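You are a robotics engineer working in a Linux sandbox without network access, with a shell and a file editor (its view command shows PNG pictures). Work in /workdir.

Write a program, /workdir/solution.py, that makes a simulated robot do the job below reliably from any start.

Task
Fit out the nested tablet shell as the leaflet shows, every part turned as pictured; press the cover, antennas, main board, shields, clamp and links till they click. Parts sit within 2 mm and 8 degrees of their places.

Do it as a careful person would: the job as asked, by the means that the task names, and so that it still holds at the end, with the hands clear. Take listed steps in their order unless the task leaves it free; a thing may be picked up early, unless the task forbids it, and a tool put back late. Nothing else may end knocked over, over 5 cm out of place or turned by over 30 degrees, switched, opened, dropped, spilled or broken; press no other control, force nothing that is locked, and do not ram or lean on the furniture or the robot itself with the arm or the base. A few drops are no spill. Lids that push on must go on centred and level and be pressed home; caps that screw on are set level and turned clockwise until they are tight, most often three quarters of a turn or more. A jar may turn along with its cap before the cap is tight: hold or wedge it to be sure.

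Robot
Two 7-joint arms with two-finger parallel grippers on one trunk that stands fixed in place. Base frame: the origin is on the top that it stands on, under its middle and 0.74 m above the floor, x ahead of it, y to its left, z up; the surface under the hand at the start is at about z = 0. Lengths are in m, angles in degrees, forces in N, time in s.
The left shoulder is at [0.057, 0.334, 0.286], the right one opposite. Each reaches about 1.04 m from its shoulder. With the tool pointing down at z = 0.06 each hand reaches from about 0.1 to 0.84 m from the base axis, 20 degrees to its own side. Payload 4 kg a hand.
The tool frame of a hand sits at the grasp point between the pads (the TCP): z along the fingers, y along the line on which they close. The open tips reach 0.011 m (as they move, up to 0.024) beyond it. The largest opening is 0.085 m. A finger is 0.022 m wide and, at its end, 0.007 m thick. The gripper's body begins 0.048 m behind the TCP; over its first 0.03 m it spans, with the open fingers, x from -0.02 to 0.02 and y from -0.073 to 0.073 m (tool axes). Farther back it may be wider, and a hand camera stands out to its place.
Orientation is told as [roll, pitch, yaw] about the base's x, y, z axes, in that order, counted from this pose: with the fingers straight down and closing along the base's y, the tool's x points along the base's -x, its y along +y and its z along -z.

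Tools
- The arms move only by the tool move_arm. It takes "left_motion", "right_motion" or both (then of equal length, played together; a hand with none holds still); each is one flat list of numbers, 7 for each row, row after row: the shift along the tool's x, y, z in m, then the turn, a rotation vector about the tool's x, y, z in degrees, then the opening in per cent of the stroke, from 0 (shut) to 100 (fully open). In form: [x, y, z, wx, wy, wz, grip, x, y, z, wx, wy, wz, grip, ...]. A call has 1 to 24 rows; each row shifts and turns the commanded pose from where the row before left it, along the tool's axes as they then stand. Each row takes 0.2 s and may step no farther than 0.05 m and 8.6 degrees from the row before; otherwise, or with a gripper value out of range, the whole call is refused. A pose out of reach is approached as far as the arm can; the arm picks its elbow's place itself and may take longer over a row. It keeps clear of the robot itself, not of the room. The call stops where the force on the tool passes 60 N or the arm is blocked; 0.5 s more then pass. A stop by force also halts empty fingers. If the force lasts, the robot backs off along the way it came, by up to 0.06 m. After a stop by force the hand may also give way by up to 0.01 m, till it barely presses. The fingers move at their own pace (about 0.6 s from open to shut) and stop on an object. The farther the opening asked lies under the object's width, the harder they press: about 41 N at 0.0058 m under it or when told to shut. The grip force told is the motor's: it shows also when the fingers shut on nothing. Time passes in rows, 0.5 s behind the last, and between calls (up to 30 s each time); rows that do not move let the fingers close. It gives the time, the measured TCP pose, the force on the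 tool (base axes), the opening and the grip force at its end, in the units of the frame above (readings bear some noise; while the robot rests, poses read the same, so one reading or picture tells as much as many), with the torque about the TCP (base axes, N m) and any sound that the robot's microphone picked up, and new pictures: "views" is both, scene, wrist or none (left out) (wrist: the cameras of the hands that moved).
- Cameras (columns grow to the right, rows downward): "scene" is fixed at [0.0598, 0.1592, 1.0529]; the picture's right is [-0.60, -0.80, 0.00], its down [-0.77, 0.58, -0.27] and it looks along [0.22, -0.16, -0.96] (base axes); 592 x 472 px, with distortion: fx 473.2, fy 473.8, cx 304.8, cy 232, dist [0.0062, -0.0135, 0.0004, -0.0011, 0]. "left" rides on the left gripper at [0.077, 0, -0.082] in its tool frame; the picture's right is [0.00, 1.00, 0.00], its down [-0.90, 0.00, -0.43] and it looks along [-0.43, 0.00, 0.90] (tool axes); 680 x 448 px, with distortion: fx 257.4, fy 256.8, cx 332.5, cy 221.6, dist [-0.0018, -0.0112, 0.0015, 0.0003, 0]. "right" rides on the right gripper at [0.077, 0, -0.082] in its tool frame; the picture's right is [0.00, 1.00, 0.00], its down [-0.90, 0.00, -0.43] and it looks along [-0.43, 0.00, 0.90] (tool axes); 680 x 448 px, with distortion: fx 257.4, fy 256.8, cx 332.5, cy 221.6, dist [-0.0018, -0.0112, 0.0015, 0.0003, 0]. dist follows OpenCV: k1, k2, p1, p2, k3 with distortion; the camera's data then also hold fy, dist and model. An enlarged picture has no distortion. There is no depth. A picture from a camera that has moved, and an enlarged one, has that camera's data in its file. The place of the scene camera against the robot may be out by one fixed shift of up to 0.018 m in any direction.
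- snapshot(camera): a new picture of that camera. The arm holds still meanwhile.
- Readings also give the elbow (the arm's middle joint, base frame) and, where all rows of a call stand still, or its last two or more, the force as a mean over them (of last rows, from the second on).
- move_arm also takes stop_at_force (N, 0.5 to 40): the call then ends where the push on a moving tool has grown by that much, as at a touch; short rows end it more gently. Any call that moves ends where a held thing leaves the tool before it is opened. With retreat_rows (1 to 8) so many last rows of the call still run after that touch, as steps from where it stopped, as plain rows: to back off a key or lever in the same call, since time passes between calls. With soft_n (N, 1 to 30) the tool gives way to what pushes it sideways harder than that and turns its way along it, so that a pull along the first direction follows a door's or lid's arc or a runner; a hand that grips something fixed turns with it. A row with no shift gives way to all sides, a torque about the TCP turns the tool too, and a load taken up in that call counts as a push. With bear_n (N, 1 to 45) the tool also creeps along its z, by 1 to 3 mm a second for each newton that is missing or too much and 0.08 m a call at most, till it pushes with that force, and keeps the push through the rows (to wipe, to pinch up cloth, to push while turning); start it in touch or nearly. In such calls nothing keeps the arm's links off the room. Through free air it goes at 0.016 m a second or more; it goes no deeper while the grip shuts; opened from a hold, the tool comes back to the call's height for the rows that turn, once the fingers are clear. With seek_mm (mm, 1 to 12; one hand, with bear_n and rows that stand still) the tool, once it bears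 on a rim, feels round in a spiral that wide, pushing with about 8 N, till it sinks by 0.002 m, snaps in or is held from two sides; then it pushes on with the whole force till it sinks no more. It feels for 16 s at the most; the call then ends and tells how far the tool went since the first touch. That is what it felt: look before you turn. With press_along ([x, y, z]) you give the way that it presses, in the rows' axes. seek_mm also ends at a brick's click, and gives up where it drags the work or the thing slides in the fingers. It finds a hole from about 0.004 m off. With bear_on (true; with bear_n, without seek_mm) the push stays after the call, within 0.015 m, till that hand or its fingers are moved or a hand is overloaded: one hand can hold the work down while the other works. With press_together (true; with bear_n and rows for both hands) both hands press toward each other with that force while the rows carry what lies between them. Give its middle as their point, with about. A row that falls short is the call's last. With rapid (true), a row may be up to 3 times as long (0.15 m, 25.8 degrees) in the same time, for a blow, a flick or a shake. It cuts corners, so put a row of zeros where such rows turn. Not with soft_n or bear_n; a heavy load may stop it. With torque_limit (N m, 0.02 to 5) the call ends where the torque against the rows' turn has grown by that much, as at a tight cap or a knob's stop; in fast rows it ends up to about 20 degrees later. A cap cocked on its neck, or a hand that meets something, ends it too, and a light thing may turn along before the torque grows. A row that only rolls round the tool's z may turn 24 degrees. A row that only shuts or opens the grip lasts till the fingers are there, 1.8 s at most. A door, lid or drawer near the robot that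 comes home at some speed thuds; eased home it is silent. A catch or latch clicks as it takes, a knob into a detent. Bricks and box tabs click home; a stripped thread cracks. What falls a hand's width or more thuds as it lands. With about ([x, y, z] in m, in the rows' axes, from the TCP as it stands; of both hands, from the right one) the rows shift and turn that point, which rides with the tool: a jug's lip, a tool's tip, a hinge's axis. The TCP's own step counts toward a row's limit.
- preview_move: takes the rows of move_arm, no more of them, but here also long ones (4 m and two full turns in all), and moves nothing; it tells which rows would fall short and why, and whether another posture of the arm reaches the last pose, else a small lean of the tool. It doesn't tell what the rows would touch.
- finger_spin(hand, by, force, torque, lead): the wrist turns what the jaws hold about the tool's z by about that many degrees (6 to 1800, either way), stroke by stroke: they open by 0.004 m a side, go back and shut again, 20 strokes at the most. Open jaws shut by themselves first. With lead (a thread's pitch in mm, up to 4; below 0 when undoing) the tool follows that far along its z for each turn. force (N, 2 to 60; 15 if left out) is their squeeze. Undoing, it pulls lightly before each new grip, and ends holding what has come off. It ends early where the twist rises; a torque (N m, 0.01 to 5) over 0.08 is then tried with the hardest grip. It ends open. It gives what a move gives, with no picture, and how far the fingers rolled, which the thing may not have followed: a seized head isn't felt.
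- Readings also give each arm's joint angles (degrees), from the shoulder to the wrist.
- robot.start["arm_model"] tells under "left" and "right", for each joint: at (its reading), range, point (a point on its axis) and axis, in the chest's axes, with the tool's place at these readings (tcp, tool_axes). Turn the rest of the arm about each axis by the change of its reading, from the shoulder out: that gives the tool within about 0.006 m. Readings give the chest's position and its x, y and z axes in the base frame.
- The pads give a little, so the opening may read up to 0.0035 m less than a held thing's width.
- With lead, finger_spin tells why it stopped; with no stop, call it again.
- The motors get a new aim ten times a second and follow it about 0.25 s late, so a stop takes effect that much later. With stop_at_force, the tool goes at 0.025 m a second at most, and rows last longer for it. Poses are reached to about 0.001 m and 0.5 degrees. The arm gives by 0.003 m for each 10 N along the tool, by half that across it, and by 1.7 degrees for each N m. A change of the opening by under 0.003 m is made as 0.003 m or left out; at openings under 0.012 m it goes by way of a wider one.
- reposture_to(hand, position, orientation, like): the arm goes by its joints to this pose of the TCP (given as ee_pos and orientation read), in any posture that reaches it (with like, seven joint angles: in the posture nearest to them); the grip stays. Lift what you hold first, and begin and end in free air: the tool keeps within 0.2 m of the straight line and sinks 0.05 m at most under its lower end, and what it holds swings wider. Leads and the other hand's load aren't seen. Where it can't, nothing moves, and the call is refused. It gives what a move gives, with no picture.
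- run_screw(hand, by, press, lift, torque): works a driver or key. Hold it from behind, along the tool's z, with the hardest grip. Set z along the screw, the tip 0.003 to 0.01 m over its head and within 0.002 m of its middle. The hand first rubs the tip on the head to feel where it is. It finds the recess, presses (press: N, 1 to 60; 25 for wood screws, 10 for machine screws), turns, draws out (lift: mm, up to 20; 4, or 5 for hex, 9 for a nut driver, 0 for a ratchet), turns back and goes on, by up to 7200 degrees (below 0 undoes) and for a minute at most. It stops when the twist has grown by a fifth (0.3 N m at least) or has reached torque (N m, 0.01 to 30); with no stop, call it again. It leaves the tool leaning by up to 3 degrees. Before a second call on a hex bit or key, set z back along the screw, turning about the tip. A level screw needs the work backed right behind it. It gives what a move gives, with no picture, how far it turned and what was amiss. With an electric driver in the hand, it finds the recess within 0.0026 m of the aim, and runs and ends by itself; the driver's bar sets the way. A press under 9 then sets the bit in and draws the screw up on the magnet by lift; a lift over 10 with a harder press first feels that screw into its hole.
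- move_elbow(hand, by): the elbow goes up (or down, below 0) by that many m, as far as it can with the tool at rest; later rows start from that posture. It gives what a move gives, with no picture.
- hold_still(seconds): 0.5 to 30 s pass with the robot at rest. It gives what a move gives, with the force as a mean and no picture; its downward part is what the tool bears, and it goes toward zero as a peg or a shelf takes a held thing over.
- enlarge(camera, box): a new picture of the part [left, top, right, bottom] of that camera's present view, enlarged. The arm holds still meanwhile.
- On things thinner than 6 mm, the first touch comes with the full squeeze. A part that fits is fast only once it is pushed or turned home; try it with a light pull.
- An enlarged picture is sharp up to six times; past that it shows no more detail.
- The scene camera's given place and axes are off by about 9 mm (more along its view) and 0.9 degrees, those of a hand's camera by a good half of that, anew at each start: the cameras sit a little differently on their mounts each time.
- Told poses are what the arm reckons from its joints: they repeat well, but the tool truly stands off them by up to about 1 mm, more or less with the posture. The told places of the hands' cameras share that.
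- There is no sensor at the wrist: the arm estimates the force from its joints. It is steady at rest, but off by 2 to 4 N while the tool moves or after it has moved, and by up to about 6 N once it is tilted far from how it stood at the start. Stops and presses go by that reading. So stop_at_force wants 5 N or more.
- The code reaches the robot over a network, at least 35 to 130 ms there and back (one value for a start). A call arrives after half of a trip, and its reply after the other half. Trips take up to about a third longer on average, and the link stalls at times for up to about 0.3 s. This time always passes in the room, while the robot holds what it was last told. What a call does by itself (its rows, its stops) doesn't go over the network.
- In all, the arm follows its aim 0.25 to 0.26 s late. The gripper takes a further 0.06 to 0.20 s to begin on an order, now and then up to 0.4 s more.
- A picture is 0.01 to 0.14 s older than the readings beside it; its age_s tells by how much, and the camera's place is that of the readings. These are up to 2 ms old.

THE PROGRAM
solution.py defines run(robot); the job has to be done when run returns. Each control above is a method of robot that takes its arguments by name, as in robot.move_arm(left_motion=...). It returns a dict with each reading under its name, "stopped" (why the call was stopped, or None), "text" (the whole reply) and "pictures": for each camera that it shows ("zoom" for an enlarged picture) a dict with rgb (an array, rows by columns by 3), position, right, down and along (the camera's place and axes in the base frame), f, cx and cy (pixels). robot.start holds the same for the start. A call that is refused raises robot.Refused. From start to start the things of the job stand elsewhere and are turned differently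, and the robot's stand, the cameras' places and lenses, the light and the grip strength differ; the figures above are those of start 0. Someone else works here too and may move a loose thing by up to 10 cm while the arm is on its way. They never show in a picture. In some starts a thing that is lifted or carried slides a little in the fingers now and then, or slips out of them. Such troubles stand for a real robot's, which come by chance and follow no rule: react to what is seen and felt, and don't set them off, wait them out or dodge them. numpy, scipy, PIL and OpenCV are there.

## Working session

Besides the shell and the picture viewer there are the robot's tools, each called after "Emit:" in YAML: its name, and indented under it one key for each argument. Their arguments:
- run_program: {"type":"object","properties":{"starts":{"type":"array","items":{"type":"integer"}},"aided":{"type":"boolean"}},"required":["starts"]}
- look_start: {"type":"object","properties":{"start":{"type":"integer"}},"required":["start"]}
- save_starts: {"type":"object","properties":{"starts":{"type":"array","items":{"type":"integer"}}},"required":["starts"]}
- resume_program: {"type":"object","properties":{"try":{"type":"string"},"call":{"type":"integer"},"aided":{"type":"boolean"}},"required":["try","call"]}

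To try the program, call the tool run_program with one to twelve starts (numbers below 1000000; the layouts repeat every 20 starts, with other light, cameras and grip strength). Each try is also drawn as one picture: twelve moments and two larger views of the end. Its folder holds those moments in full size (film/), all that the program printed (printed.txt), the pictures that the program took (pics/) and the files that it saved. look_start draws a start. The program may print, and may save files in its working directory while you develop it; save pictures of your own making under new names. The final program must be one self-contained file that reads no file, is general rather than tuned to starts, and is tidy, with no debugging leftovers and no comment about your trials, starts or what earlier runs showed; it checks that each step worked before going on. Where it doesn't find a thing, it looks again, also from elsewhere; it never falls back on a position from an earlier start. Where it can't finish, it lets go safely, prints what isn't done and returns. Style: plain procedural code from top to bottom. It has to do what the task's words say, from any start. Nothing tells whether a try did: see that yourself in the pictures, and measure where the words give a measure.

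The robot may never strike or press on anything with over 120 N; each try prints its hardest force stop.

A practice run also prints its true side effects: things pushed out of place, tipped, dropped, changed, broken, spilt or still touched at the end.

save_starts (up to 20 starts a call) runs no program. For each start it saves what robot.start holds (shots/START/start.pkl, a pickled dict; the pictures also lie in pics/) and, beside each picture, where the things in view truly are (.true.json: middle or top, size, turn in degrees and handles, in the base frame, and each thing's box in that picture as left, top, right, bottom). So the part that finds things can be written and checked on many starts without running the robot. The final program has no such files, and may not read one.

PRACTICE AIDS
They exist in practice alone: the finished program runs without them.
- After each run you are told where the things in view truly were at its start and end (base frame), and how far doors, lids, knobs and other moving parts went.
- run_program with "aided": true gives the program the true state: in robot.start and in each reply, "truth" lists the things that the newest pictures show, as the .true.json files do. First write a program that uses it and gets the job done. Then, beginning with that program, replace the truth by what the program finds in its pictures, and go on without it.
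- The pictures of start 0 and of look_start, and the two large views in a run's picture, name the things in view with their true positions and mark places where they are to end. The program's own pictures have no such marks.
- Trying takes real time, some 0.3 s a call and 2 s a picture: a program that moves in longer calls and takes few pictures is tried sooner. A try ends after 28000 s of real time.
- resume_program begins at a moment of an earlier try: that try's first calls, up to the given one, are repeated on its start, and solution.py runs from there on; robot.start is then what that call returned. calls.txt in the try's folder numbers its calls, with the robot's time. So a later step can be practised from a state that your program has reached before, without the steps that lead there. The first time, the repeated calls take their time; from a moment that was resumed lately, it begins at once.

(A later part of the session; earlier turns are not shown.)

```bash
cd /workdir && wc -l src/*.py devlib.py && cat src/a_motion.py
```

```text
  417 src/a_motion.py
  150 src/b_shell.py
  239 src/c_parts.py
  194 src/d_plan.py
  176 src/e_look.py
  121 src/f_handle.py
  140 src/g_run.py
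  187 devlib.py
 1624 total
from collections import namedtuple
from functools import lru_cache
from itertools import islice, product
from types import SimpleNamespace

import cv2
import numpy as np
from scipy.ndimage import gaussian_filter1d, maximum_filter1d
from scipy.optimize import least_squares
from scipy.spatial.transform import Rotation

# A frame maps its own points to the base: origin + axes @ point.
Frame = namedtuple("Frame", "origin axes")
# A pose of a hand: its TCP, its turn about the vertical, its lean about the closing line and the slope of that line.
Pose = namedtuple("Pose", "position yaw lean roll", defaults=[0.0, 0.0])

UP = np.array([0.0, 0.0, 1.0])
ORIGIN = Frame(np.zeros(3), np.eye(3))
FINGERS_DOWN = np.diag([-1.0, 1.0, -1.0])
STROKE = 85.0
CLEAR_HEIGHT = 65.0
UPPER_ARM, FOREARM, WRIST_BEHIND = 420.8, 314.3, 309.5
WRIST_REACH = (252.0, 715.0)
LEAST_SHOULDER_BEND = np.radians(12)
WRIST_DEAD_ZONE = 25.0
# How far the fingertips reach beyond the TCP at these openings.
TIP_GAPS = [0.0, 12.0, 21.0, 30.0, 45.0, 50.5, 69.0, 85.0]
TIP_REACH = [23.9, 24.0, 23.8, 23.3, 21.6, 20.6, 16.3, 10.8]
# The outermost points of a hand in its tool frame: fingertips, knuckles, camera and wrist.
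HAND_OUTLINE = np.array([(x, y * side, z) for side in (-1, 1) for x, y, z in (
    (11, 40, 20), (-11, 40, 20), (20, 73, -48), (-20, 73, -48), (98, 20, -68), (50, 50, -140), (-50, 50, -140))])
CAMERA_SEAT = np.array([77.0, 0.0, -82.0])
# Ways to look at a point: so many degrees further ahead, so many aside, and with the hand leaning so.
OTHER_SIGHTS = [(0, 0, 0), (-12, 0, 0), (13, 0, 0), (26, 0, 0), (0, 12, 0), (0, -12, 0), (0, 24, 0), (0, -24, 0),
                (16, 0, -15), (26, 0, -25), (18, 24, -15), (18, -24, -15)]


class Trouble(Exception):
    """A step did not work out."""


class Missing(Trouble):
    """A part is not where it was thought to be."""


class OutOfSight(Missing):
    """A hand cannot bring its camera over a place."""


# ---------------------------------------------------------------- geometry

def turn(axis, degrees):
    return Rotation.from_euler(axis, degrees, degrees=True).as_matrix()


def small_turn(vector):
    return Rotation.from_rotvec(vector, degrees=True).as_matrix()


def wrap(degrees, period=360.0):
    return (degrees + period / 2) % period - period / 2


def level_frame(x, y, z, yaw):
    return Frame(np.array([x, y, z], float), turn("z", yaw))


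def yaw_of(frame):
    return np.degrees(np.arctan2(frame.axes[1, 0], frame.axes[0, 0]))


def tilt_of(frame):
    return np.degrees(np.arccos(np.clip(frame.axes[2, 2], -1, 1)))


def outward(frame, points):
    return frame.origin + np.asarray(points, float) @ frame.axes.T


def inward(frame, points):
    return (np.asarray(points, float) - frame.origin) @ frame.axes


def compose(outer, inner):
    return Frame(outward(outer, inner.origin), outer.axes @ inner.axes)


def relative(outer, frame):
    return Frame(inward(outer, frame.origin), outer.axes.T @ frame.axes)


def at_level(frame, level):
    return frame._replace(origin=np.array([*frame.origin[:2], level]))


def levelled(frame):
    return level_frame(*frame.origin, yaw_of(frame))


def nudged(frame, change):
    return compose(frame, Frame(np.asarray(change[:3], float), small_turn(change[3:])))


def corners(half_x, half_y, z=0.0):
    return np.array([[-half_x, -half_y, z], [half_x, -half_y, z], [half_x, half_y, z], [-half_x, half_y, z]])


# ---------------------------------------------------------------- moving the hands

def tool_frame(pose):
    return Frame(np.asarray(pose.position, float), turn("ZYX", pose[1:]) @ FINGERS_DOWN)


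def pose_of(tool):
    return Pose(tool.origin, *Rotation.from_matrix(tool.axes @ FINGERS_DOWN).as_euler("ZYX", degrees=True))


def raised(pose, by):
    return pose._replace(position=pose.position + UP * by)


def at_height(pose, z):
    return raised(pose, z - pose.position[2])


def make_hand(robot, name):
    """The record of one arm: its readings, its last aim and what is known of its camera."""
    start = robot.start
    shoulder = np.add(start["chest position"], start["arm_model"][name]["point"][1]) * 1000
    hand = SimpleNamespace(robot=robot, name=name, side=1 if name == "left" else -1, shoulder=shoulder,
                           opening=STROKE, tip_error=0.0, shell=None, parked=False, clicked=False)
    take_reading(hand, start)
    hand.aim = hand.tool
    hand.lens = start["pictures"][name]
    hand.mount = relative(hand.tool, told_camera(hand.lens))
    hand.mount_error = ORIGIN
    pose = pose_of(hand.tool)
    winding = bearing(hand, pose) + 180 - hand.side * hand.joints[6]
    hand.pose = pose._replace(yaw=winding + wrap(pose.yaw - winding))
    return hand


def take_reading(hand, reply):
    axes = turn("xyz", reply[hand.name + "_orientation"]) @ FINGERS_DOWN
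    hand.tool = Frame(np.array(reply[hand.name + "_ee_pos"]) * 1000, axes)
    hand.gap = reply[hand.name + "_finger_gap"] * 1000
    hand.squeeze = reply[hand.name + "_gripper_force"]
    hand.force = np.array(reply[hand.name + "_contact_force"])
    hand.joints = reply[hand.name + "_joint angles"]
    hand.clicked |= "snap" in reply["text"] or "click" in reply["text"]


def tip_reach(hand, gap):
    return np.interp(gap, TIP_GAPS, TIP_REACH) + hand.tip_error


def wrist_from_shoulder(hand, pose):
    return outward(tool_frame(pose), [0, 0, -WRIST_BEHIND]) - hand.shoulder


def bearing(hand, pose):
    x, y, _ = wrist_from_shoulder(hand, pose)
    return np.degrees(np.arctan2(y, x))


def unwound(hand, pose):
    """The same pose with its yaw counted so that the last joint stays inside its range on the way."""
    base = bearing(hand, pose)
    return pose._replace(yaw=base + (pose.yaw - base) % 360)


def clear_of_room(hand, pose):
    """Whether the hand keeps off the leaflet that leans behind the shell, and off the ends of the bench."""
    if hand.shell is None:
        return True
    x, y, z = inward(hand.shell, outward(tool_frame(pose), HAND_OUTLINE)).T
    return bool(np.all((np.abs(x) < 640) & (y < np.where(np.abs(x) < 290, 135 + z / 2, 350))))


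def clear_of_other_arm(hand, pose):
    """Whether the wrist keeps off the other arm, which leans forward when it is parked, and the hand off its foot."""
    tool, foot = tool_frame(pose), hand.shoulder[:2] * [1, -1]
    return (np.linalg.norm(outward(tool, [0, 0, -WRIST_BEHIND])[:2] - foot - [35, 0]) > 128
            and np.linalg.norm(outward(tool, HAND_OUTLINE)[:, :2] - foot, axis=1).min() > 80)


def out_of_range(hand, pose):
    """How far the wrist is too far out (above 0) or too far in (below 0), which includes an upright upper arm."""
    x, y, z = wrist_from_shoulder(hand, pose)
    near, far = np.sqrt(np.maximum(np.square(WRIST_REACH) - z ** 2, 0))
    below_elbow = UPPER_ARM * np.cos(LEAST_SHOULDER_BEND) - z
    near = max(near, UPPER_ARM * np.sin(LEAST_SHOULDER_BEND) + np.sqrt(max(FOREARM ** 2 - below_elbow ** 2, 0)))
    return np.hypot(x, y) - np.clip(np.hypot(x, y), near, far)


def within_reach(hand, pose):
    return (out_of_range(hand, pose) == 0 and clear_of_room(hand, pose) and clear_of_other_arm(hand, pose)
            and abs(wrap(pose.yaw - bearing(hand, pose))) >= WRIST_DEAD_ZONE)


def path(hand, start, goal, step, angle):
    """Tool frames from start to goal: a straight line, bent where the wrist would come too near or too far."""
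    at_ends = [0, out_of_range(hand, start), out_of_range(hand, goal)]
    line = np.linspace([*start.position, *start[1:]], [*goal.position, *goal[1:]], 40)
    for row in line[1:-1]:
        pose = Pose(row[:3], *row[3:])
        excess = out_of_range(hand, pose)
        row[:3] -= turn("z", bearing(hand, pose))[:, 0] * (excess - np.clip(excess, min(at_ends), max(at_ends)))
    steps = np.diff(line, axis=0)
    lengths = np.maximum(np.linalg.norm(steps[:, :3], axis=1) / step, np.linalg.norm(steps[:, 3:], axis=1) / angle)
    gone = np.cumsum([0, *(lengths + 1e-9)])
    stops = np.linspace(0, gone[-1], int(np.ceil(gone[-1])) + 1)[1:]
    rows = np.column_stack([np.interp(stops, gone, column) for column in line.T])
    return [tool_frame(Pose(row[:3], *row[3:])) for row in rows]


def rows_along(start, frames, opening):
    rows = []
    for before, frame in zip([start] + frames, frames):
        step = relative(before, frame)
        spin = Rotation.from_matrix(step.axes).as_rotvec(degrees=True)
        rows += [*(step.origin / 1000), *spin, np.clip(100 * opening / STROKE, 0, 100)]
    return [float(value) for value in rows]


def send(hand, frames, **options):
    """Moves the tool through these frames and gives the reply of the last call."""
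    hand.parked = False
    for first in range(0, len(frames), 24):
        batch = frames[first:first + 24]
        motion = {hand.name + "_motion": rows_along(hand.aim, batch, hand.opening)}
        reply = hand.robot.move_arm(**motion, views="none", **options)
        take_reading(hand, reply)
        hand.aim = batch[-1]
        if reply["stopped"] or "fell short" in reply["text"]:
            hand.aim, hand.pose = hand.tool, unwound(hand, pose_of(hand.tool))
            break
    return reply


def trust_reading(hand, share):
    """In free air the measured pose tells where the robot's own aim lies."""
    error = relative(hand.aim, hand.tool)
    spin = Rotation.from_matrix(error.axes).as_rotvec(degrees=True)
    hand.aim = compose(hand.aim, Frame(error.origin * share, small_turn(spin * share)))


def move(hand, goal, step=35.0, **options):
    """One move to the goal, which may end in contact."""
    goal = unwound(hand, goal)
    frames = path(hand, hand.pose, goal, step, 7.5)
    hand.pose = goal
    return send(hand, frames, **options)


def go(hand, goal, step=35.0, across=5.0, upward=5.0):
    """Moves through free air and checks that the hand got there; it aims anew till it is within these bounds."""
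    for _ in range(12):
        reply = move(hand, goal, step)
        miss = hand.tool.origin - goal.position
        if reply["stopped"] or np.linalg.norm(miss) > 5 or np.linalg.norm(hand.force) > 12:
            raise Trouble(f"the {hand.name} hand did not get through ({reply['stopped'] or 'something holds it back'})")
        trust_reading(hand, 0.4)
        if np.all(np.abs(miss) <= [across, across, upward]):
            break


def travel(hand, goal, height, step=35.0):
    """Goes up to a free height, across, and down to the goal."""
    height = max(height, min(goal.position[2], hand.pose.position[2]))
    if hand.pose.position[2] < height - 1:
        go(hand, at_height(hand.pose, height), step)
    go(hand, at_height(goal, max(height, goal.position[2])), step)
    if goal.position[2] < height:
        go(hand, goal, step)


def set_opening(hand, opening):
    hand.opening = opening
    return send(hand, [hand.aim])


def can_follow(hand, poses):
    """Whether the arm reaches these poses one after the other, clear of the rest of the robot."""
    if not all(within_reach(hand, pose) for pose in poses):
        return False
    frames, before = [], hand.pose
    for pose in poses:
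        pose = unwound(hand, pose)
        frames += path(hand, before, pose, 150.0, 60.0)
        before = pose
    motion = {hand.name + "_motion": rows_along(hand.aim, frames[:24], hand.opening)}
    try:
        return "fall short" not in hand.robot.preview_move(**motion)["text"]
    except hand.robot.Refused:
        return False


def askew(hand, degrees):
    """Whether the elbow has wandered to one side by so much, or over the shoulder."""
    return abs(hand.joints[2]) > degrees or hand.joints[1] < 0


def park(hand):
    """Takes the hand high up in front of its shoulder, clear of the work and of the other arm, with the elbow upright."""
    if hand.parked:
        return
    poses = {angle: Pose(hand.shoulder + turn("z", hand.side * angle) @ [405, 0, 195], 180.0) for angle in (0, 10, 20)}
    angle = max(angle for angle, pose in poses.items() if angle == 0 or hand.shell and within_reach(hand, pose))
    move(hand, at_height(hand.pose, max(hand.pose.position[2], 110.0)))
    move(hand, poses[angle])
    if askew(hand, 25) or hand.pose.position[2] != poses[angle].position[2]:
        try:
            take_reading(hand, hand.robot.reposture_to(hand=hand.name, position=list(poses[angle].position / 1000),
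                                                       orientation=[0, 0, 180], like=[-angle, 15, 0, 58, 0, 107, angle]))
        except hand.robot.Refused:
            take_reading(hand, hand.robot.move_elbow(hand=hand.name, by=0.2))
        hand.aim, hand.pose = hand.tool, unwound(hand, pose_of(hand.tool))
    if np.linalg.norm(hand.tool.origin - poses[angle].position) > 20:
        raise Trouble(f"the {hand.name} hand does not get out of the way")
    hand.parked = True


def take_turn(hand, hands):
    """Gives the bench to one hand."""
    for each in sorted(hands, key=lambda each: each is hand):
        if each is not hand or askew(each, 55):
            park(each)


# ---------------------------------------------------------------- pictures

def told_camera(picture):
    left, _, right = np.linalg.svd(np.array([picture["right"], picture["down"], picture["along"]]).T)
    return Frame(np.array(picture["position"]) * 1000, left @ right)


def make_view(hand, picture):
    """A picture with its camera's frame; the camera's place is reckoned from the TCP, on which it rides."""
    axes = told_camera(picture).axes
    told = Frame(hand.tool.origin + axes @ hand.mount.axes.T @ hand.mount.origin, axes)
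    return SimpleNamespace(image=picture["rgb"], told=told, camera=compose(told, hand.mount_error), tool=hand.tool,
                           focal=np.array([picture["f"], picture.get("fy", picture["f"])]), dist=picture.get("dist"),
                           centre=np.array([picture["cx"], picture["cy"]]) - 0.5)


def project(view, points):
    seen = inward(view.camera, points)
    flat = seen[..., :2] / np.maximum(seen[..., 2:], 1.0)
    if view.dist is not None:
        k1, k2, p1, p2, k3 = view.dist
        x, y = flat[..., 0], flat[..., 1]
        r2 = np.minimum(x * x + y * y, 3.0)
        radial = 1 + r2 * (k1 + r2 * (k2 + r2 * k3))
        flat = np.stack([x * radial + 2 * p1 * x * y + p2 * (r2 + 2 * x * x),
                         y * radial + p1 * (r2 + 2 * y * y) + 2 * p2 * x * y], -1)
    return flat * view.focal + view.centre


def sample(view, points):
    """The colours at a grid of points, and which of them lie in the picture."""
    pixels = project(view, points).astype(np.float32)
    height, width = view.image.shape[:2]
    inside = np.all((pixels > 1) & (pixels < [width - 2, height - 2]), -1)
    colours = cv2.remap(view.image.astype(np.float32), pixels[..., 0], pixels[..., 1], cv2.INTER_LINEAR)
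    return colours, inside


def plan_grid(half_x, half_y, pitch):
    x = np.arange(-round(half_x / pitch), round(half_x / pitch) + 1) * pitch
    y = np.arange(-round(half_y / pitch), round(half_y / pitch) + 1) * pitch
    return np.stack(np.broadcast_arrays(x[None, :], y[:, None], 0.0), -1)


def wide_view(hand):
    return make_view(hand, hand.robot.snapshot(camera=hand.name)["pictures"][hand.name])


def close_view(hand, points):
    """An enlarged picture that takes in these points, as far as the camera sees them, once the arm is at rest."""
    take_reading(hand, hand.robot.hold_still(seconds=0.5))
    whole = make_view(hand, hand.lens)
    whole.camera = compose(compose(hand.tool, hand.mount), hand.mount_error)
    pixels = project(whole, points)
    size = np.array(whole.image.shape[1::-1])
    low, high = np.clip(pixels.min(0), 0, size), np.clip(pixels.max(0), 0, size)
    extent = np.maximum(high - low, size / 6)
    low = np.clip((low + high - extent) / 2, 0, size - extent)
    box = [int(value) for value in (*low, *(low + extent))]
    return make_view(hand, hand.robot.enlarge(camera=hand.name, box=box)["pictures"]["zoom"])


def pose_to_see(point, yaw, lean, height, ahead, aside):
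    """The pose at which the camera sees the point so many degrees ahead of straight down, and so many aside."""
    sight = turn("z", yaw) @ [np.tan(np.radians(ahead)), np.tan(np.radians(aside)), -1]
    camera = point - sight * (height - CAMERA_SEAT[2] - point[2])
    return Pose(camera - outward(tool_frame(Pose(ORIGIN.origin, yaw, lean)), CAMERA_SEAT), yaw, lean)


def viewpoints(hand, point, yaw, height, ahead=7, turns=(0, 45, -45, 90, -90, 135, -135, 180)):
    """The poses from which the camera sees a point, each with how far it is from the one asked for."""
    options = []
    for turned, higher, (further, aside, lean) in product(turns, (0, 40, 80, 120, 160), OTHER_SIGHTS):
        pose = pose_to_see(point, yaw + turned, lean, height + higher, ahead + further, aside)
        if within_reach(hand, pose):
            across = max(-hand.side * bearing(hand, pose) - 65, 0)
            options.append((abs(turned) / 90 + higher / 40 + (abs(aside) + abs(further) - lean / 2 + across) / 11, pose))
    return options


def go_to_look(hand, options):
    """Goes with open fingers to the cheapest of these poses that the arm can get to."""
    for _, pose in sorted(options, key=lambda option: option[0])[:12]:
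        if can_follow(hand, [pose]):
            hand.opening = STROKE
            return travel(hand, pose, CLEAR_HEIGHT)
    raise OutOfSight(f"the {hand.name} camera cannot get there")
```

```bash
cd /workdir && cat src/b_shell.py src/c_parts.py
```

```text
# ---------------------------------------------------------------- the shell

FLOOR = 13.5
BOSSES = np.array([(-22, -67), (12, -67), (72, -66), (110, -64), (-111, -30), (-111, 30),
                   (20, 67), (72, 66), (110, 64)], float)
BOSSES = np.column_stack([BOSSES, np.full(len(BOSSES), 2.75)])


def spot_nest(view):
    """The rough frame of the nest, a light rim round a dark shell, up to half a turn."""
    pitch = 2.0
    below = level_frame(*view.camera.origin[:2], FLOOR, 0)
    grid = outward(below, plan_grid(350, 650, pitch))
    colours, inside = sample(view, grid)
    grey = np.where(inside, colours.min(-1), np.median(colours[inside])).astype(np.float32)
    best = (0.0, None)
    for yaw in np.arange(-180, 0, 3.0):
        x, y, _ = np.abs(plan_grid(170, 170, pitch) @ turn("z", yaw)).transpose(2, 0, 1)
        rim = np.maximum(x - 118, y - 73)
        pattern = np.select([rim < 0, rim < 14], [0.0, 1.0], 0.1).astype(np.float32)
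        fit = cv2.matchTemplate(grey, pattern, cv2.TM_CCOEFF_NORMED, mask=(rim < 24).astype(np.float32))
        fit[~np.isfinite(fit) | (fit > 1)] = 0
        row, column = np.unravel_index(fit.argmax(), fit.shape)
        if fit[row, column] > best[0]:
            half = len(pattern) // 2
            best = (fit[row, column], level_frame(*grid[row + half, column + half], yaw))
    if best[0] < 0.5:
        raise Trouble("the nest does not show")
    return best[1]


def peak_offset(before, at, after):
    return 0.5 * (before - after) / np.minimum(before - 2 * at + after, -1e-9)


def find_bosses(view, shell, search):
    """The shell's brass inserts that show in the view: their numbers and the rays to them."""
    pitch, half = 0.15, 18
    radius = np.linalg.norm(plan_grid(half * pitch, half * pitch, pitch), axis=-1)
    ring = cv2.GaussianBlur(((radius > 0.7) & (radius < 1.65)).astype(np.float32), (0, 0), 1.5)
    numbers, rays = [], []
    for number, boss in enumerate(BOSSES):
        grid = outward(shell, boss + plan_grid(search + half * pitch, search + half * pitch, pitch))
        colours, inside = sample(view, grid)
        brass = colours[..., 0] - colours[..., 2] + 0.3 * colours.mean(-1)
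        fit = cv2.matchTemplate(brass, ring, cv2.TM_CCOEFF_NORMED)
        fit *= cv2.erode(inside.astype(np.uint8), np.ones(ring.shape, np.uint8))[half:-half, half:-half]
        row, column = np.unravel_index(fit.argmax(), fit.shape)
        if fit[row, column] > 0.78 and 0 < min(row, column) and max(row, column) < len(fit) - 1:
            fine = [peak_offset(*fit[row, column - 1:column + 2]), peak_offset(*fit[row - 1:row + 2, column]), 0]
            ray = inward(view.camera, grid[row + half, column + half] + shell.axes @ fine * pitch)
            numbers.append(number)
            rays.append(ray[:2] / ray[2])
    return np.array(numbers, int), np.reshape(rays, (-1, 2))


def boss_misses(camera, shell, numbers, rays):
    """How far, in mm across the line of sight, the inserts lie from the rays to them."""
    seen = inward(camera, outward(shell, BOSSES[numbers]))
    return seen[:, :2] - rays * seen[:, 2:]


def adjust_camera(hand, sightings):
    """Fits the camera's true seat on the hand and the shell's frame to all sightings of the inserts."""
    def unpack(values):
        mount_error = Frame(values[:3], small_turn(values[3:6]))
        shell = level_frame(*(hand.shell.origin + [*values[6:8], 0]), yaw_of(hand.shell) + values[8])
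        return mount_error, shell, values[9:].reshape(-1, 6)

    def misses(values):
        mount_error, shell, arm_errors = unpack(values)
        found = []
        for (told, numbers, rays), error in zip(sightings, arm_errors):
            camera = compose(told, mount_error)
            camera = Frame(camera.origin + error[:3], small_turn(error[3:]) @ camera.axes)
            found.append(boss_misses(camera, shell, numbers, rays).ravel() / 0.05)
        priors = [values[:3] / 6, values[3:6] / 0.6, (arm_errors / [0.3, 0.3, 0.2, 0.06, 0.06, 0.03]).ravel()]
        return np.concatenate(found + priors)

    solution = least_squares(misses, np.zeros(9 + 6 * len(sightings)), loss="soft_l1", f_scale=2.0)
    hand.mount_error, hand.shell, _ = unpack(solution.x)
    return 0.05 * np.median(np.abs(solution.fun[:sum(rays.size for _, _, rays in sightings)]))


def calibrate(hand, shell):
    """Looks at the shell from several sides, to learn where it and this hand's camera truly are."""
    hand.shell, sightings = shell, []
    for angle, height in ((0, 170), (45, 220), (90, 210), (135, 220), (180, 170), (225, 220), (270, 210), (315, 220)):
        if len(sightings) == 5:
            break
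        try:
            yaw = yaw_of(shell) % 180 - 90 + hand.side * angle
            go_to_look(hand, viewpoints(hand, hand.shell.origin, yaw, height, turns=[0]))
        except OutOfSight:
            continue
        view = close_view(hand, outward(hand.shell, corners(130, 85)))
        options = [hand.shell]
        if not sightings:
            options.append(compose(hand.shell, level_frame(0, 0, 0, 180)))
        results = [find_bosses(view, option, 13.0) for option in options]
        best = int(np.argmax([len(numbers) for numbers, _ in results]))
        if len(results[best][0]) >= (4 if sightings else 6):
            hand.shell = options[best]
            sightings.append((view.told, *results[best]))
            miss = adjust_camera(hand, sightings)
    if len(sightings) < 3 or miss > 0.15:
        raise Trouble(f"the {hand.name} camera does not see the shell well enough")


def feel_floor(hand):
    """Touches the shell's floor with the shut fingers, which tells their true height."""
    for spot in ((19, 31, 0), (19, -31, 0), (-73, 0, 0)):
        for angle in (90, 180):
            above = Pose(outward(hand.shell, spot) + UP * (TIP_REACH[0] + 4), yaw_of(hand.shell) + angle * hand.side)
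            if can_follow(hand, [above]):
                hand.opening = 0.0
                travel(hand, above, 90.0)
                move(hand, raised(above, -6.5), step=1.5)
                hand.tip_error = hand.tool.origin[2] + 0.1 - FLOOR - TIP_REACH[0]
                move(hand, raised(above, 30))
                if abs(hand.tip_error) > 1.8:
                    raise Trouble("the shell's floor is not where the camera sees it")
                return
    raise Trouble(f"the {hand.name} hand does not reach the shell")


def find_shell(hands):
    """Looks down from several places until the nest shows, and fits both arms to the shell in it."""
    for x, y in ((400, 100), (400, -100), (400, 300), (400, -300), (460, 150), (360, -100)):
        hand = hands[0] if y > 0 else hands[1]
        pose = Pose(np.array([x, y, 340.0]), 0.0, 15.0)
        pose = pose._replace(yaw=hand.side * max(0, hand.side * bearing(hand, pose) + 35))
        try:
            take_turn(hand, hands)
            if not can_follow(hand, [pose]):
                continue
            travel(hand, pose, 250.0)
            shell = spot_nest(wide_view(hand))
            for each in sorted(hands, key=lambda each: each.parked):
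                take_turn(each, hands)
                calibrate(each, shell)
                feel_floor(each)
                shell = each.shell
            return
        except Trouble as trouble:
            print(f"{trouble}; looking from elsewhere")
            for each in hands:
                each.shell = None
    raise Trouble("the shell is nowhere to be seen")

# ---------------------------------------------------------------- what the parts look like

# A mark is a block or disc of one colour, in the axes that its part has when fitted, with z = 0 at the part's foot.
Mark = namedtuple("Mark", "x y half_x half_y bottom top colour round")
# The first mark of a kind is its body. 'period' is the least turn after which it looks the same,
# and 'skirt' is how far its foot hangs down round the stand that it lies on.
Kind = namedtuple("Kind", "name size period marks skirt", defaults=[0.0])

MAT, TABLE, SHELL_GREY = (150, 160, 172), (60, 90, 80), (62, 62, 70)
BLACK, STEEL, WHITE, CREAM = (48, 47, 46), (180, 175, 172), (215, 210, 208), (215, 205, 180)
BEIGE, GOLD, ORANGE, RED = (170, 157, 132), (175, 150, 85), (195, 105, 50), (180, 52, 50)


def block(x, y, length, width, bottom, top, colour):
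    return Mark(x, y, length / 2, width / 2, bottom, top, colour, False)


def patch(x, y, length, width, height, colour):
    return block(x, y, length, width, height, height, colour)


def disc(x, y, diameter, bottom, top, colour):
    return Mark(x, y, diameter / 2, diameter / 2, bottom, top, colour, True)


def shield(name, width, colour):
    holes = [disc(x, y * (width / 2 - 4), 1.2, 3, 3, BLACK) for x in (-10, 10) for y in (-1, 1)]
    return Kind(name, (28, width, 3), 180, (block(0, 0, 28, width, 0, 3, colour), *holes), skirt=2.0)


CHARGING_BOARD = Kind("charging board", (25, 44, 3), 360, (
    block(0, 0, 25, 44, 0, 1.4, (40, 38, 36)), block(5.5, 17.9, 12.6, 6.4, 1.4, 2.6, BEIGE),
    block(-7.2, 14.4, 8.4, 13, 1.4, 2.6, STEEL), block(-2.3, 0.2, 7, 14.4, 1.4, 2.6, STEEL),
    block(-8.5, -14.5, 6.2, 13, 1.4, 2.6, BEIGE), block(6.8, -18, 9.8, 6.4, 1.4, 2.6, STEEL),
    block(9.1, 0, 7.6, 8.6, 1.4, 3, STEEL), block(-9.1, 0, 3.6, 12.5, 1.4, 2.4, CREAM),
    disc(8.3, 11.5, 5.5, 1.4, 1.4, BEIGE), disc(8.3, -11.5, 5.5, 1.4, 1.4, BEIGE), disc(-1.1, -18.1, 4.6, 1.4, 2, STEEL)))
COVER = Kind("port cover", (12, 30, 5), 180, (
    block(0, 0, 12, 30, 0, 5, (215, 205, 192)), disc(0, 12, 2.6, 5, 5, STEEL), disc(0, -12, 2.6, 5, 5, STEEL)))
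SPEAKER = Kind("speaker", (20, 30, 6), 180, (
    block(0, 0, 19.7, 29.7, 0.8, 5.2, BLACK), block(0, 0, 15, 23, 5.5, 6, STEEL), patch(0, 0, 10.6, 18.4, 6, (58, 60, 68)),
    patch(0, 0, 6, 14, 6, STEEL)))
MOTOR = Kind("motor", (12, 12, 5), 0, (disc(0, 0, 12, 0, 5, STEEL), disc(0, 0, 8.8, 5, 5, RED)))
JACK = Kind("headphone jack", (14, 12, 6), 360, (
    block(0, 0, 14, 12, 0, 6, (70, 155, 80)), patch(0, 2.45, 5.2, 7.1, 6, BLACK),
    *[patch(x, -4.3, 2.6, 2.8, 6, GOLD) for x in (-4.6, 0, 4.6)]))
KEYS = Kind("volume keys", (24, 12, 6), 360, (
    block(0, -1.7, 24, 8.6, 0, 6, ORANGE), *[block(x, 4.3, 10.8, 3.4, 1, 5, STEEL) for x in (-5.9, 5.9)]))
FRONT_CAMERA = Kind("front camera", (12, 12, 6), 90, (
    block(0, 0, 12, 12, 0, 4.5, BLACK), disc(0, 0, 7.8, 6, 6, STEEL), disc(0, 0, 3.9, 6, 6, (35, 65, 150))))
REAR_CAMERA = Kind("rear camera", (14, 14, 6), 90, (
    block(0, 0, 14, 14, 0, 5.5, (200, 155, 50)), patch(0, 0, 8, 8, 6, (225, 200, 125))))
ANTENNA = Kind("antenna", (26, 14, 5), 180, (
    block(0, 0, 26, 14, 0, 5, (62, 100, 175)), *[patch(x, 0, 1.3, 9.3, 5, GOLD) for x in (-9, -4.5, 0, 4.5, 9)],
    *[patch(x, y, 4.5, 1.3, 5, GOLD) for x, y in ((-6.75, 4), (-2.25, -4), (2.25, 4), (6.75, -4))]))
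MAIN_BOARD = Kind("main board", (50, 88, 4), 360, (
    block(0, 0, 50, 88, 0, 1.6, (35, 100, 55)), block(-17, 0, 16, 14, 1.6, 4, STEEL),
    block(21.5, 0, 7, 14, 1.6, 4, CREAM), block(20, 33, 5.2, 8.2, 1.6, 2.5, CREAM),
    block(20, -33, 5.2, 8.2, 1.6, 2.5, CREAM), patch(-3, 24, 26, 24, 3.5, STEEL), patch(-3, 24, 23.3, 21.3, 3.5, BLACK),
    patch(-3, -22, 26, 16, 3.5, STEEL), patch(-3, -22, 23.3, 13.3, 3.5, BLACK)))
LARGE_SHIELD = shield("large shield", 26, (205, 202, 198))
SMALL_SHIELD = shield("small shield", 18, (200, 112, 55))
CLAMP = Kind("ribbon clamp", (10, 24, 6), 180, (
    block(0, 0, 10, 24, 0, 6, (210, 180, 45)), disc(0, 9, 2.6, 6, 6, STEEL), disc(0, -9, 2.6, 6, 6, STEEL)))
CELL = Kind("battery cell", (90, 44, 4), 360, (
    block(0, 0, 90, 44, 0, 4, (170, 168, 168)), block(-40.25, 0, 9.5, 44, 0, 4, (205, 140, 35)),
    patch(4.6, 0, 74, 38, 4, WHITE), patch(4.6, -4.7, 74, 1.5, 4, (55, 90, 160))))
LINK = Kind("battery link", (39, 12, 4), 360, (
    block(0, 0, 39, 12, 2, 4, RED), block(-15, 0, 9, 12, 0, 4, BLACK), patch(15.3, 0, 5.6, 9.1, 4, STEEL)),
    skirt=1.0)


def topmost_marks(kind, points):
    """The number of the mark that shows at each point from above, or -1 beside the part."""
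    numbers = np.full(points.shape[:-1], -1)
    for number, mark in enumerate(kind.marks):
        x, y = np.abs(points[..., 0] - mark.x) / mark.half_x, np.abs(points[..., 1] - mark.y) / mark.half_y
        numbers[(np.hypot(x, y) if mark.round else np.maximum(x, y)) < 1] = number
    return numbers


def paint(kind, points, ground):
    return np.array([mark.colour for mark in kind.marks] + [ground], np.float32)[topmost_marks(kind, points)]


def rim_of(mark, spacing):
    """Points along a mark's outline and the outward directions there."""
    if mark.round:
        angles = np.linspace(0, 2 * np.pi, max(8, int(6.3 * mark.half_x / spacing)), endpoint=False)
        normals = np.column_stack([np.cos(angles), np.sin(angles)])
        return [mark.x, mark.y] + normals * mark.half_x, normals
    points, normals, half = [], [], np.array([mark.half_x, mark.half_y])
    for normal in np.array([(1.0, 0), (-1, 0), (0, 1), (0, -1)]):
        span = half @ np.abs(normal[::-1]) - 0.5
        count = round(2 * span / spacing)
        for along in (np.arange(count) + 0.5) / max(count, 1) * 2 * span - span:
            points.append([mark.x, mark.y] + normal * half + normal[::-1] * along)
            normals.append(normal)
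    return np.array(points), np.array(normals)


@lru_cache(maxsize=None)
def edges_of(kind):
    """Where the colour changes: points at the edges' tops, outward directions, and how far the sides go down."""
    found = []
    for number, mark in enumerate(kind.marks):
        points, normals = rim_of(mark, max(0.7, max(kind.size) / 40))
        inner, outer = (points + normals * step for step in (-0.2, 0.2))
        shows = (topmost_marks(kind, inner) == number) & (topmost_marks(kind, outer) < number)
        shows &= np.any(paint(kind, inner, MAT) != paint(kind, outer, MAT), axis=-1)
        beside = np.array([other.top for other in kind.marks] + [0])[topmost_marks(kind, outer)]
        depths = mark.top - np.clip(beside, mark.bottom, mark.top)
        found += [(*point, mark.top, *normal, 0, depth)
                  for point, normal, depth in zip(points[shows], normals[shows], depths[shows])]
    found = np.array(found)
    return found[:, :3], found[:, 3:6], found[:, 6]


# ---------------------------------------------------------------- finding parts in pictures

def tones(colours):
    """Brightness and two hues, such that more or less light only shifts the first."""
    red, green, blue = np.moveaxis(np.log(colours + 20), -1, 0)
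    return np.stack([(red + green + blue) / 6, red - blue, green - (red + blue) / 2], -1).astype(np.float32)


def spot_parts(view, kind, middle, half, ground, count):
    """The likeliest rough frames of a part, with their scores, in a square round the middle at that level."""
    pitch = np.clip(max(kind.size) / 30, 0.8, 2.0)
    grid = middle + UP * kind.size[2] + plan_grid(half + max(kind.size), half + max(kind.size), pitch / 2)
    colours, inside = sample(view, grid[:-1, :-1])
    colours[~inside] = np.median(colours[inside], axis=0) if inside.any() else 0
    picture = tones(cv2.resize(colours, None, fx=0.5, fy=0.5, interpolation=cv2.INTER_AREA))
    radius = np.hypot(*kind.size[:2]) / 2 + 4
    yaws = np.arange(0, kind.period or 1, 6.0 if max(kind.size) > 35 else 10.0)
    fits = []
    for yaw in yaws:
        points = plan_grid(radius, radius, pitch) @ turn("z", yaw)
        pattern = tones(cv2.GaussianBlur(paint(kind, points, ground), (0, 0), 0.7))
        mask = np.all(np.abs(points[..., :2]) < np.array(kind.size[:2]) / 2 + 3.5, -1).astype(np.float32)
        pattern = (pattern - pattern[mask > 0].mean(0)) * mask[..., None]
        spread = cv2.filter2D((picture ** 2).sum(-1), -1, mask) - (cv2.filter2D(picture, -1, mask) ** 2).sum(-1) / mask.sum()
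        match = sum(cv2.filter2D(picture[..., n], -1, pattern[..., n]) for n in range(3))
        fits.append(2 * match / (np.maximum(spread, 0) + (pattern ** 2).sum()))
    best, which, places = np.max(fits, axis=0), np.argmax(fits, axis=0), grid[:-1:2, :-1:2] + [pitch / 4, pitch / 4, 0]
    best[np.abs(places - middle)[..., :2].max(-1) > half] = -1
    found = []
    for _ in range(count):
        at = np.unravel_index(best.argmax(), best.shape)
        found.append((best[at], level_frame(*places[at][:2], middle[2], yaws[which[at]])))
        best[np.linalg.norm(places - places[at], axis=-1) < min(kind.size[:2])] = -1
    return found


def edge_profiles(view, kind, frame, offsets):
    """How sharply the colour changes across each edge of the part, and how each edge shifts as the part moves."""
    points, normals, depths = edges_of(kind)
    eye = inward(frame, view.camera.origin)
    side_shows = np.sum((eye - points) * normals, -1) > 0
    points = points - np.outer(depths * side_shows, UP)
    colours, inside = sample(view, outward(frame, points[:, None] + offsets[:, None] * normals[:, None]))
    step = offsets[1] - offsets[0]
    blur = max(0.12, 0.8 * np.linalg.norm(eye) / view.focal[0])
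    slope = gaussian_filter1d(np.log(colours + 20), blur / step, axis=1, order=1) * 2.5 * blur / step
    rays = points - eye
    facing = normals - np.outer(np.sum(rays * normals, -1) / rays[:, 2], UP)
    seen = inside[:, len(offsets) // 2]
    return (np.linalg.norm(slope, axis=-1) * inside)[seen], np.hstack([facing, np.radians(np.cross(points, facing))])[seen]


def slide_onto_edges(view, kind, frame, shift, angle):
    """Tries all shifts and turns of the part in its own plane, up to these sizes, and gives the best."""
    step, radius = 0.1, np.hypot(*kind.size[:2]) / 2
    count = int((1.5 * shift + np.radians(angle) * radius) / step) + 6
    strength, rates = edge_profiles(view, kind, frame, np.arange(-count, count + 1) * step)
    if not len(strength):
        return frame
    strength = maximum_filter1d(strength / (strength + 0.15), 3, axis=1)
    shifts = np.arange(-shift, shift + 0.01, 0.25)
    turns = np.linspace(-angle, angle, 2 * int(np.radians(angle) * radius / 0.3) + 3) if kind.period else [0.0]
    tries = np.stack(np.meshgrid(shifts, shifts, turns), -1).reshape(-1, 3)
    scores = sum(row[np.rint(tries @ rate[[0, 1, 5]] / step).astype(int) + count] for row, rate in zip(strength, rates))
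    x, y, yaw = tries[np.argmax(scores)]
    return nudged(frame, [x, y, 0, 0, 0, yaw])


def settle_on_edges(views, kind, frame, freedom):
    """Fits the frame to the nearest edges, as far as 'freedom' lets it shift and turn; also gives the share that fit."""
    offsets = np.linspace(-1.5, 1.5, 61)
    freedom = np.array(freedom, float) * [1, 1, 1, 1, 1, kind.period > 0] + 1e-3
    total = np.zeros(6)
    for width in (0.45, 0.35, 0.25, 0.25):
        strength, rates = map(np.concatenate, zip(*[edge_profiles(view, kind, frame, offsets) for view in views]))
        peaks = (strength >= maximum_filter1d(strength, 3, axis=1)) & (strength > 0.04)
        worth = peaks * strength / (strength + 0.15) * np.exp(-0.5 * (offsets / width) ** 2)
        misses, weights = offsets[worth.argmax(1)], worth.max(1, initial=0) / 0.3 ** 2
        change = np.linalg.solve(rates.T * weights @ rates + np.diag(freedom ** -2),
                                 rates.T @ (weights * misses) - total * freedom ** -2)
        frame, total = nudged(frame, change), total + change
    fitting = np.sum((weights > 0) & (np.abs(misses) < 0.26))
    return frame, fitting / max(len(misses), 0.6 * len(views) * len(edges_of(kind)[0]))


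def fit_part(view, kind, guess, shift, angle):
    """The part's frame near a guess in the same plane, and the share of its edges that the picture bears out."""
    frame = slide_onto_edges(view, kind, guess, shift, angle)
    frame = slide_onto_edges(view, kind, frame, 1.0, 2.0)
    return settle_on_edges([view], kind, frame, (2, 2, 0, 0, 0, 3))


def either_way(kind, frame):
    """The frame and, if the part looks different that way round, the same frame half a turn on."""
    return [frame, nudged(frame, [0, 0, 0, 0, 0, 180])][:2 if kind.period == 360 else 1]


def edge_support(view, kind, frame):
    """How strongly the picture shows edges just where the part would have them."""
    offsets = np.linspace(-1.0, 1.0, 21)
    strength, _ = edge_profiles(view, kind, frame, offsets)
    worth = strength / (strength + 0.1) * np.exp(-0.5 * (offsets / 0.35) ** 2)
    return worth.max(1).sum() / max(len(worth), 1)


def colour_miss(view, kind, frame):
    """How far the part's colours lie from those in the picture, whatever the light; marks too fine to show don't count."""
    points = plan_grid(kind.size[0] / 2, kind.size[1] / 2, max(kind.size) / 60).reshape(1, -1, 3)
    numbers = topmost_marks(kind, points)
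    points[..., 2] = np.array([mark.top for mark in kind.marks])[numbers]
    colours, inside = sample(view, outward(frame, points))
    pixel = np.linalg.norm(frame.origin - view.camera.origin) / view.focal[0]
    shown = {}
    for number, mark in enumerate(kind.marks):
        if np.sum(inside & (numbers == number)) > 20 and min(mark.half_x, mark.half_y) > 2 * pixel:
            shown.setdefault(mark.colour, []).extend(colours[inside & (numbers == number)])
    if not shown:
        return np.inf
    lit = np.minimum(np.geomspace(0.3, 4, 27)[:, None, None] * list(shown), 255)
    misses = tones(np.array([np.median(seen, axis=0) for seen in shown.values()])) - tones(lit)
    return np.linalg.norm(misses, axis=-1).mean(-1).min()
```

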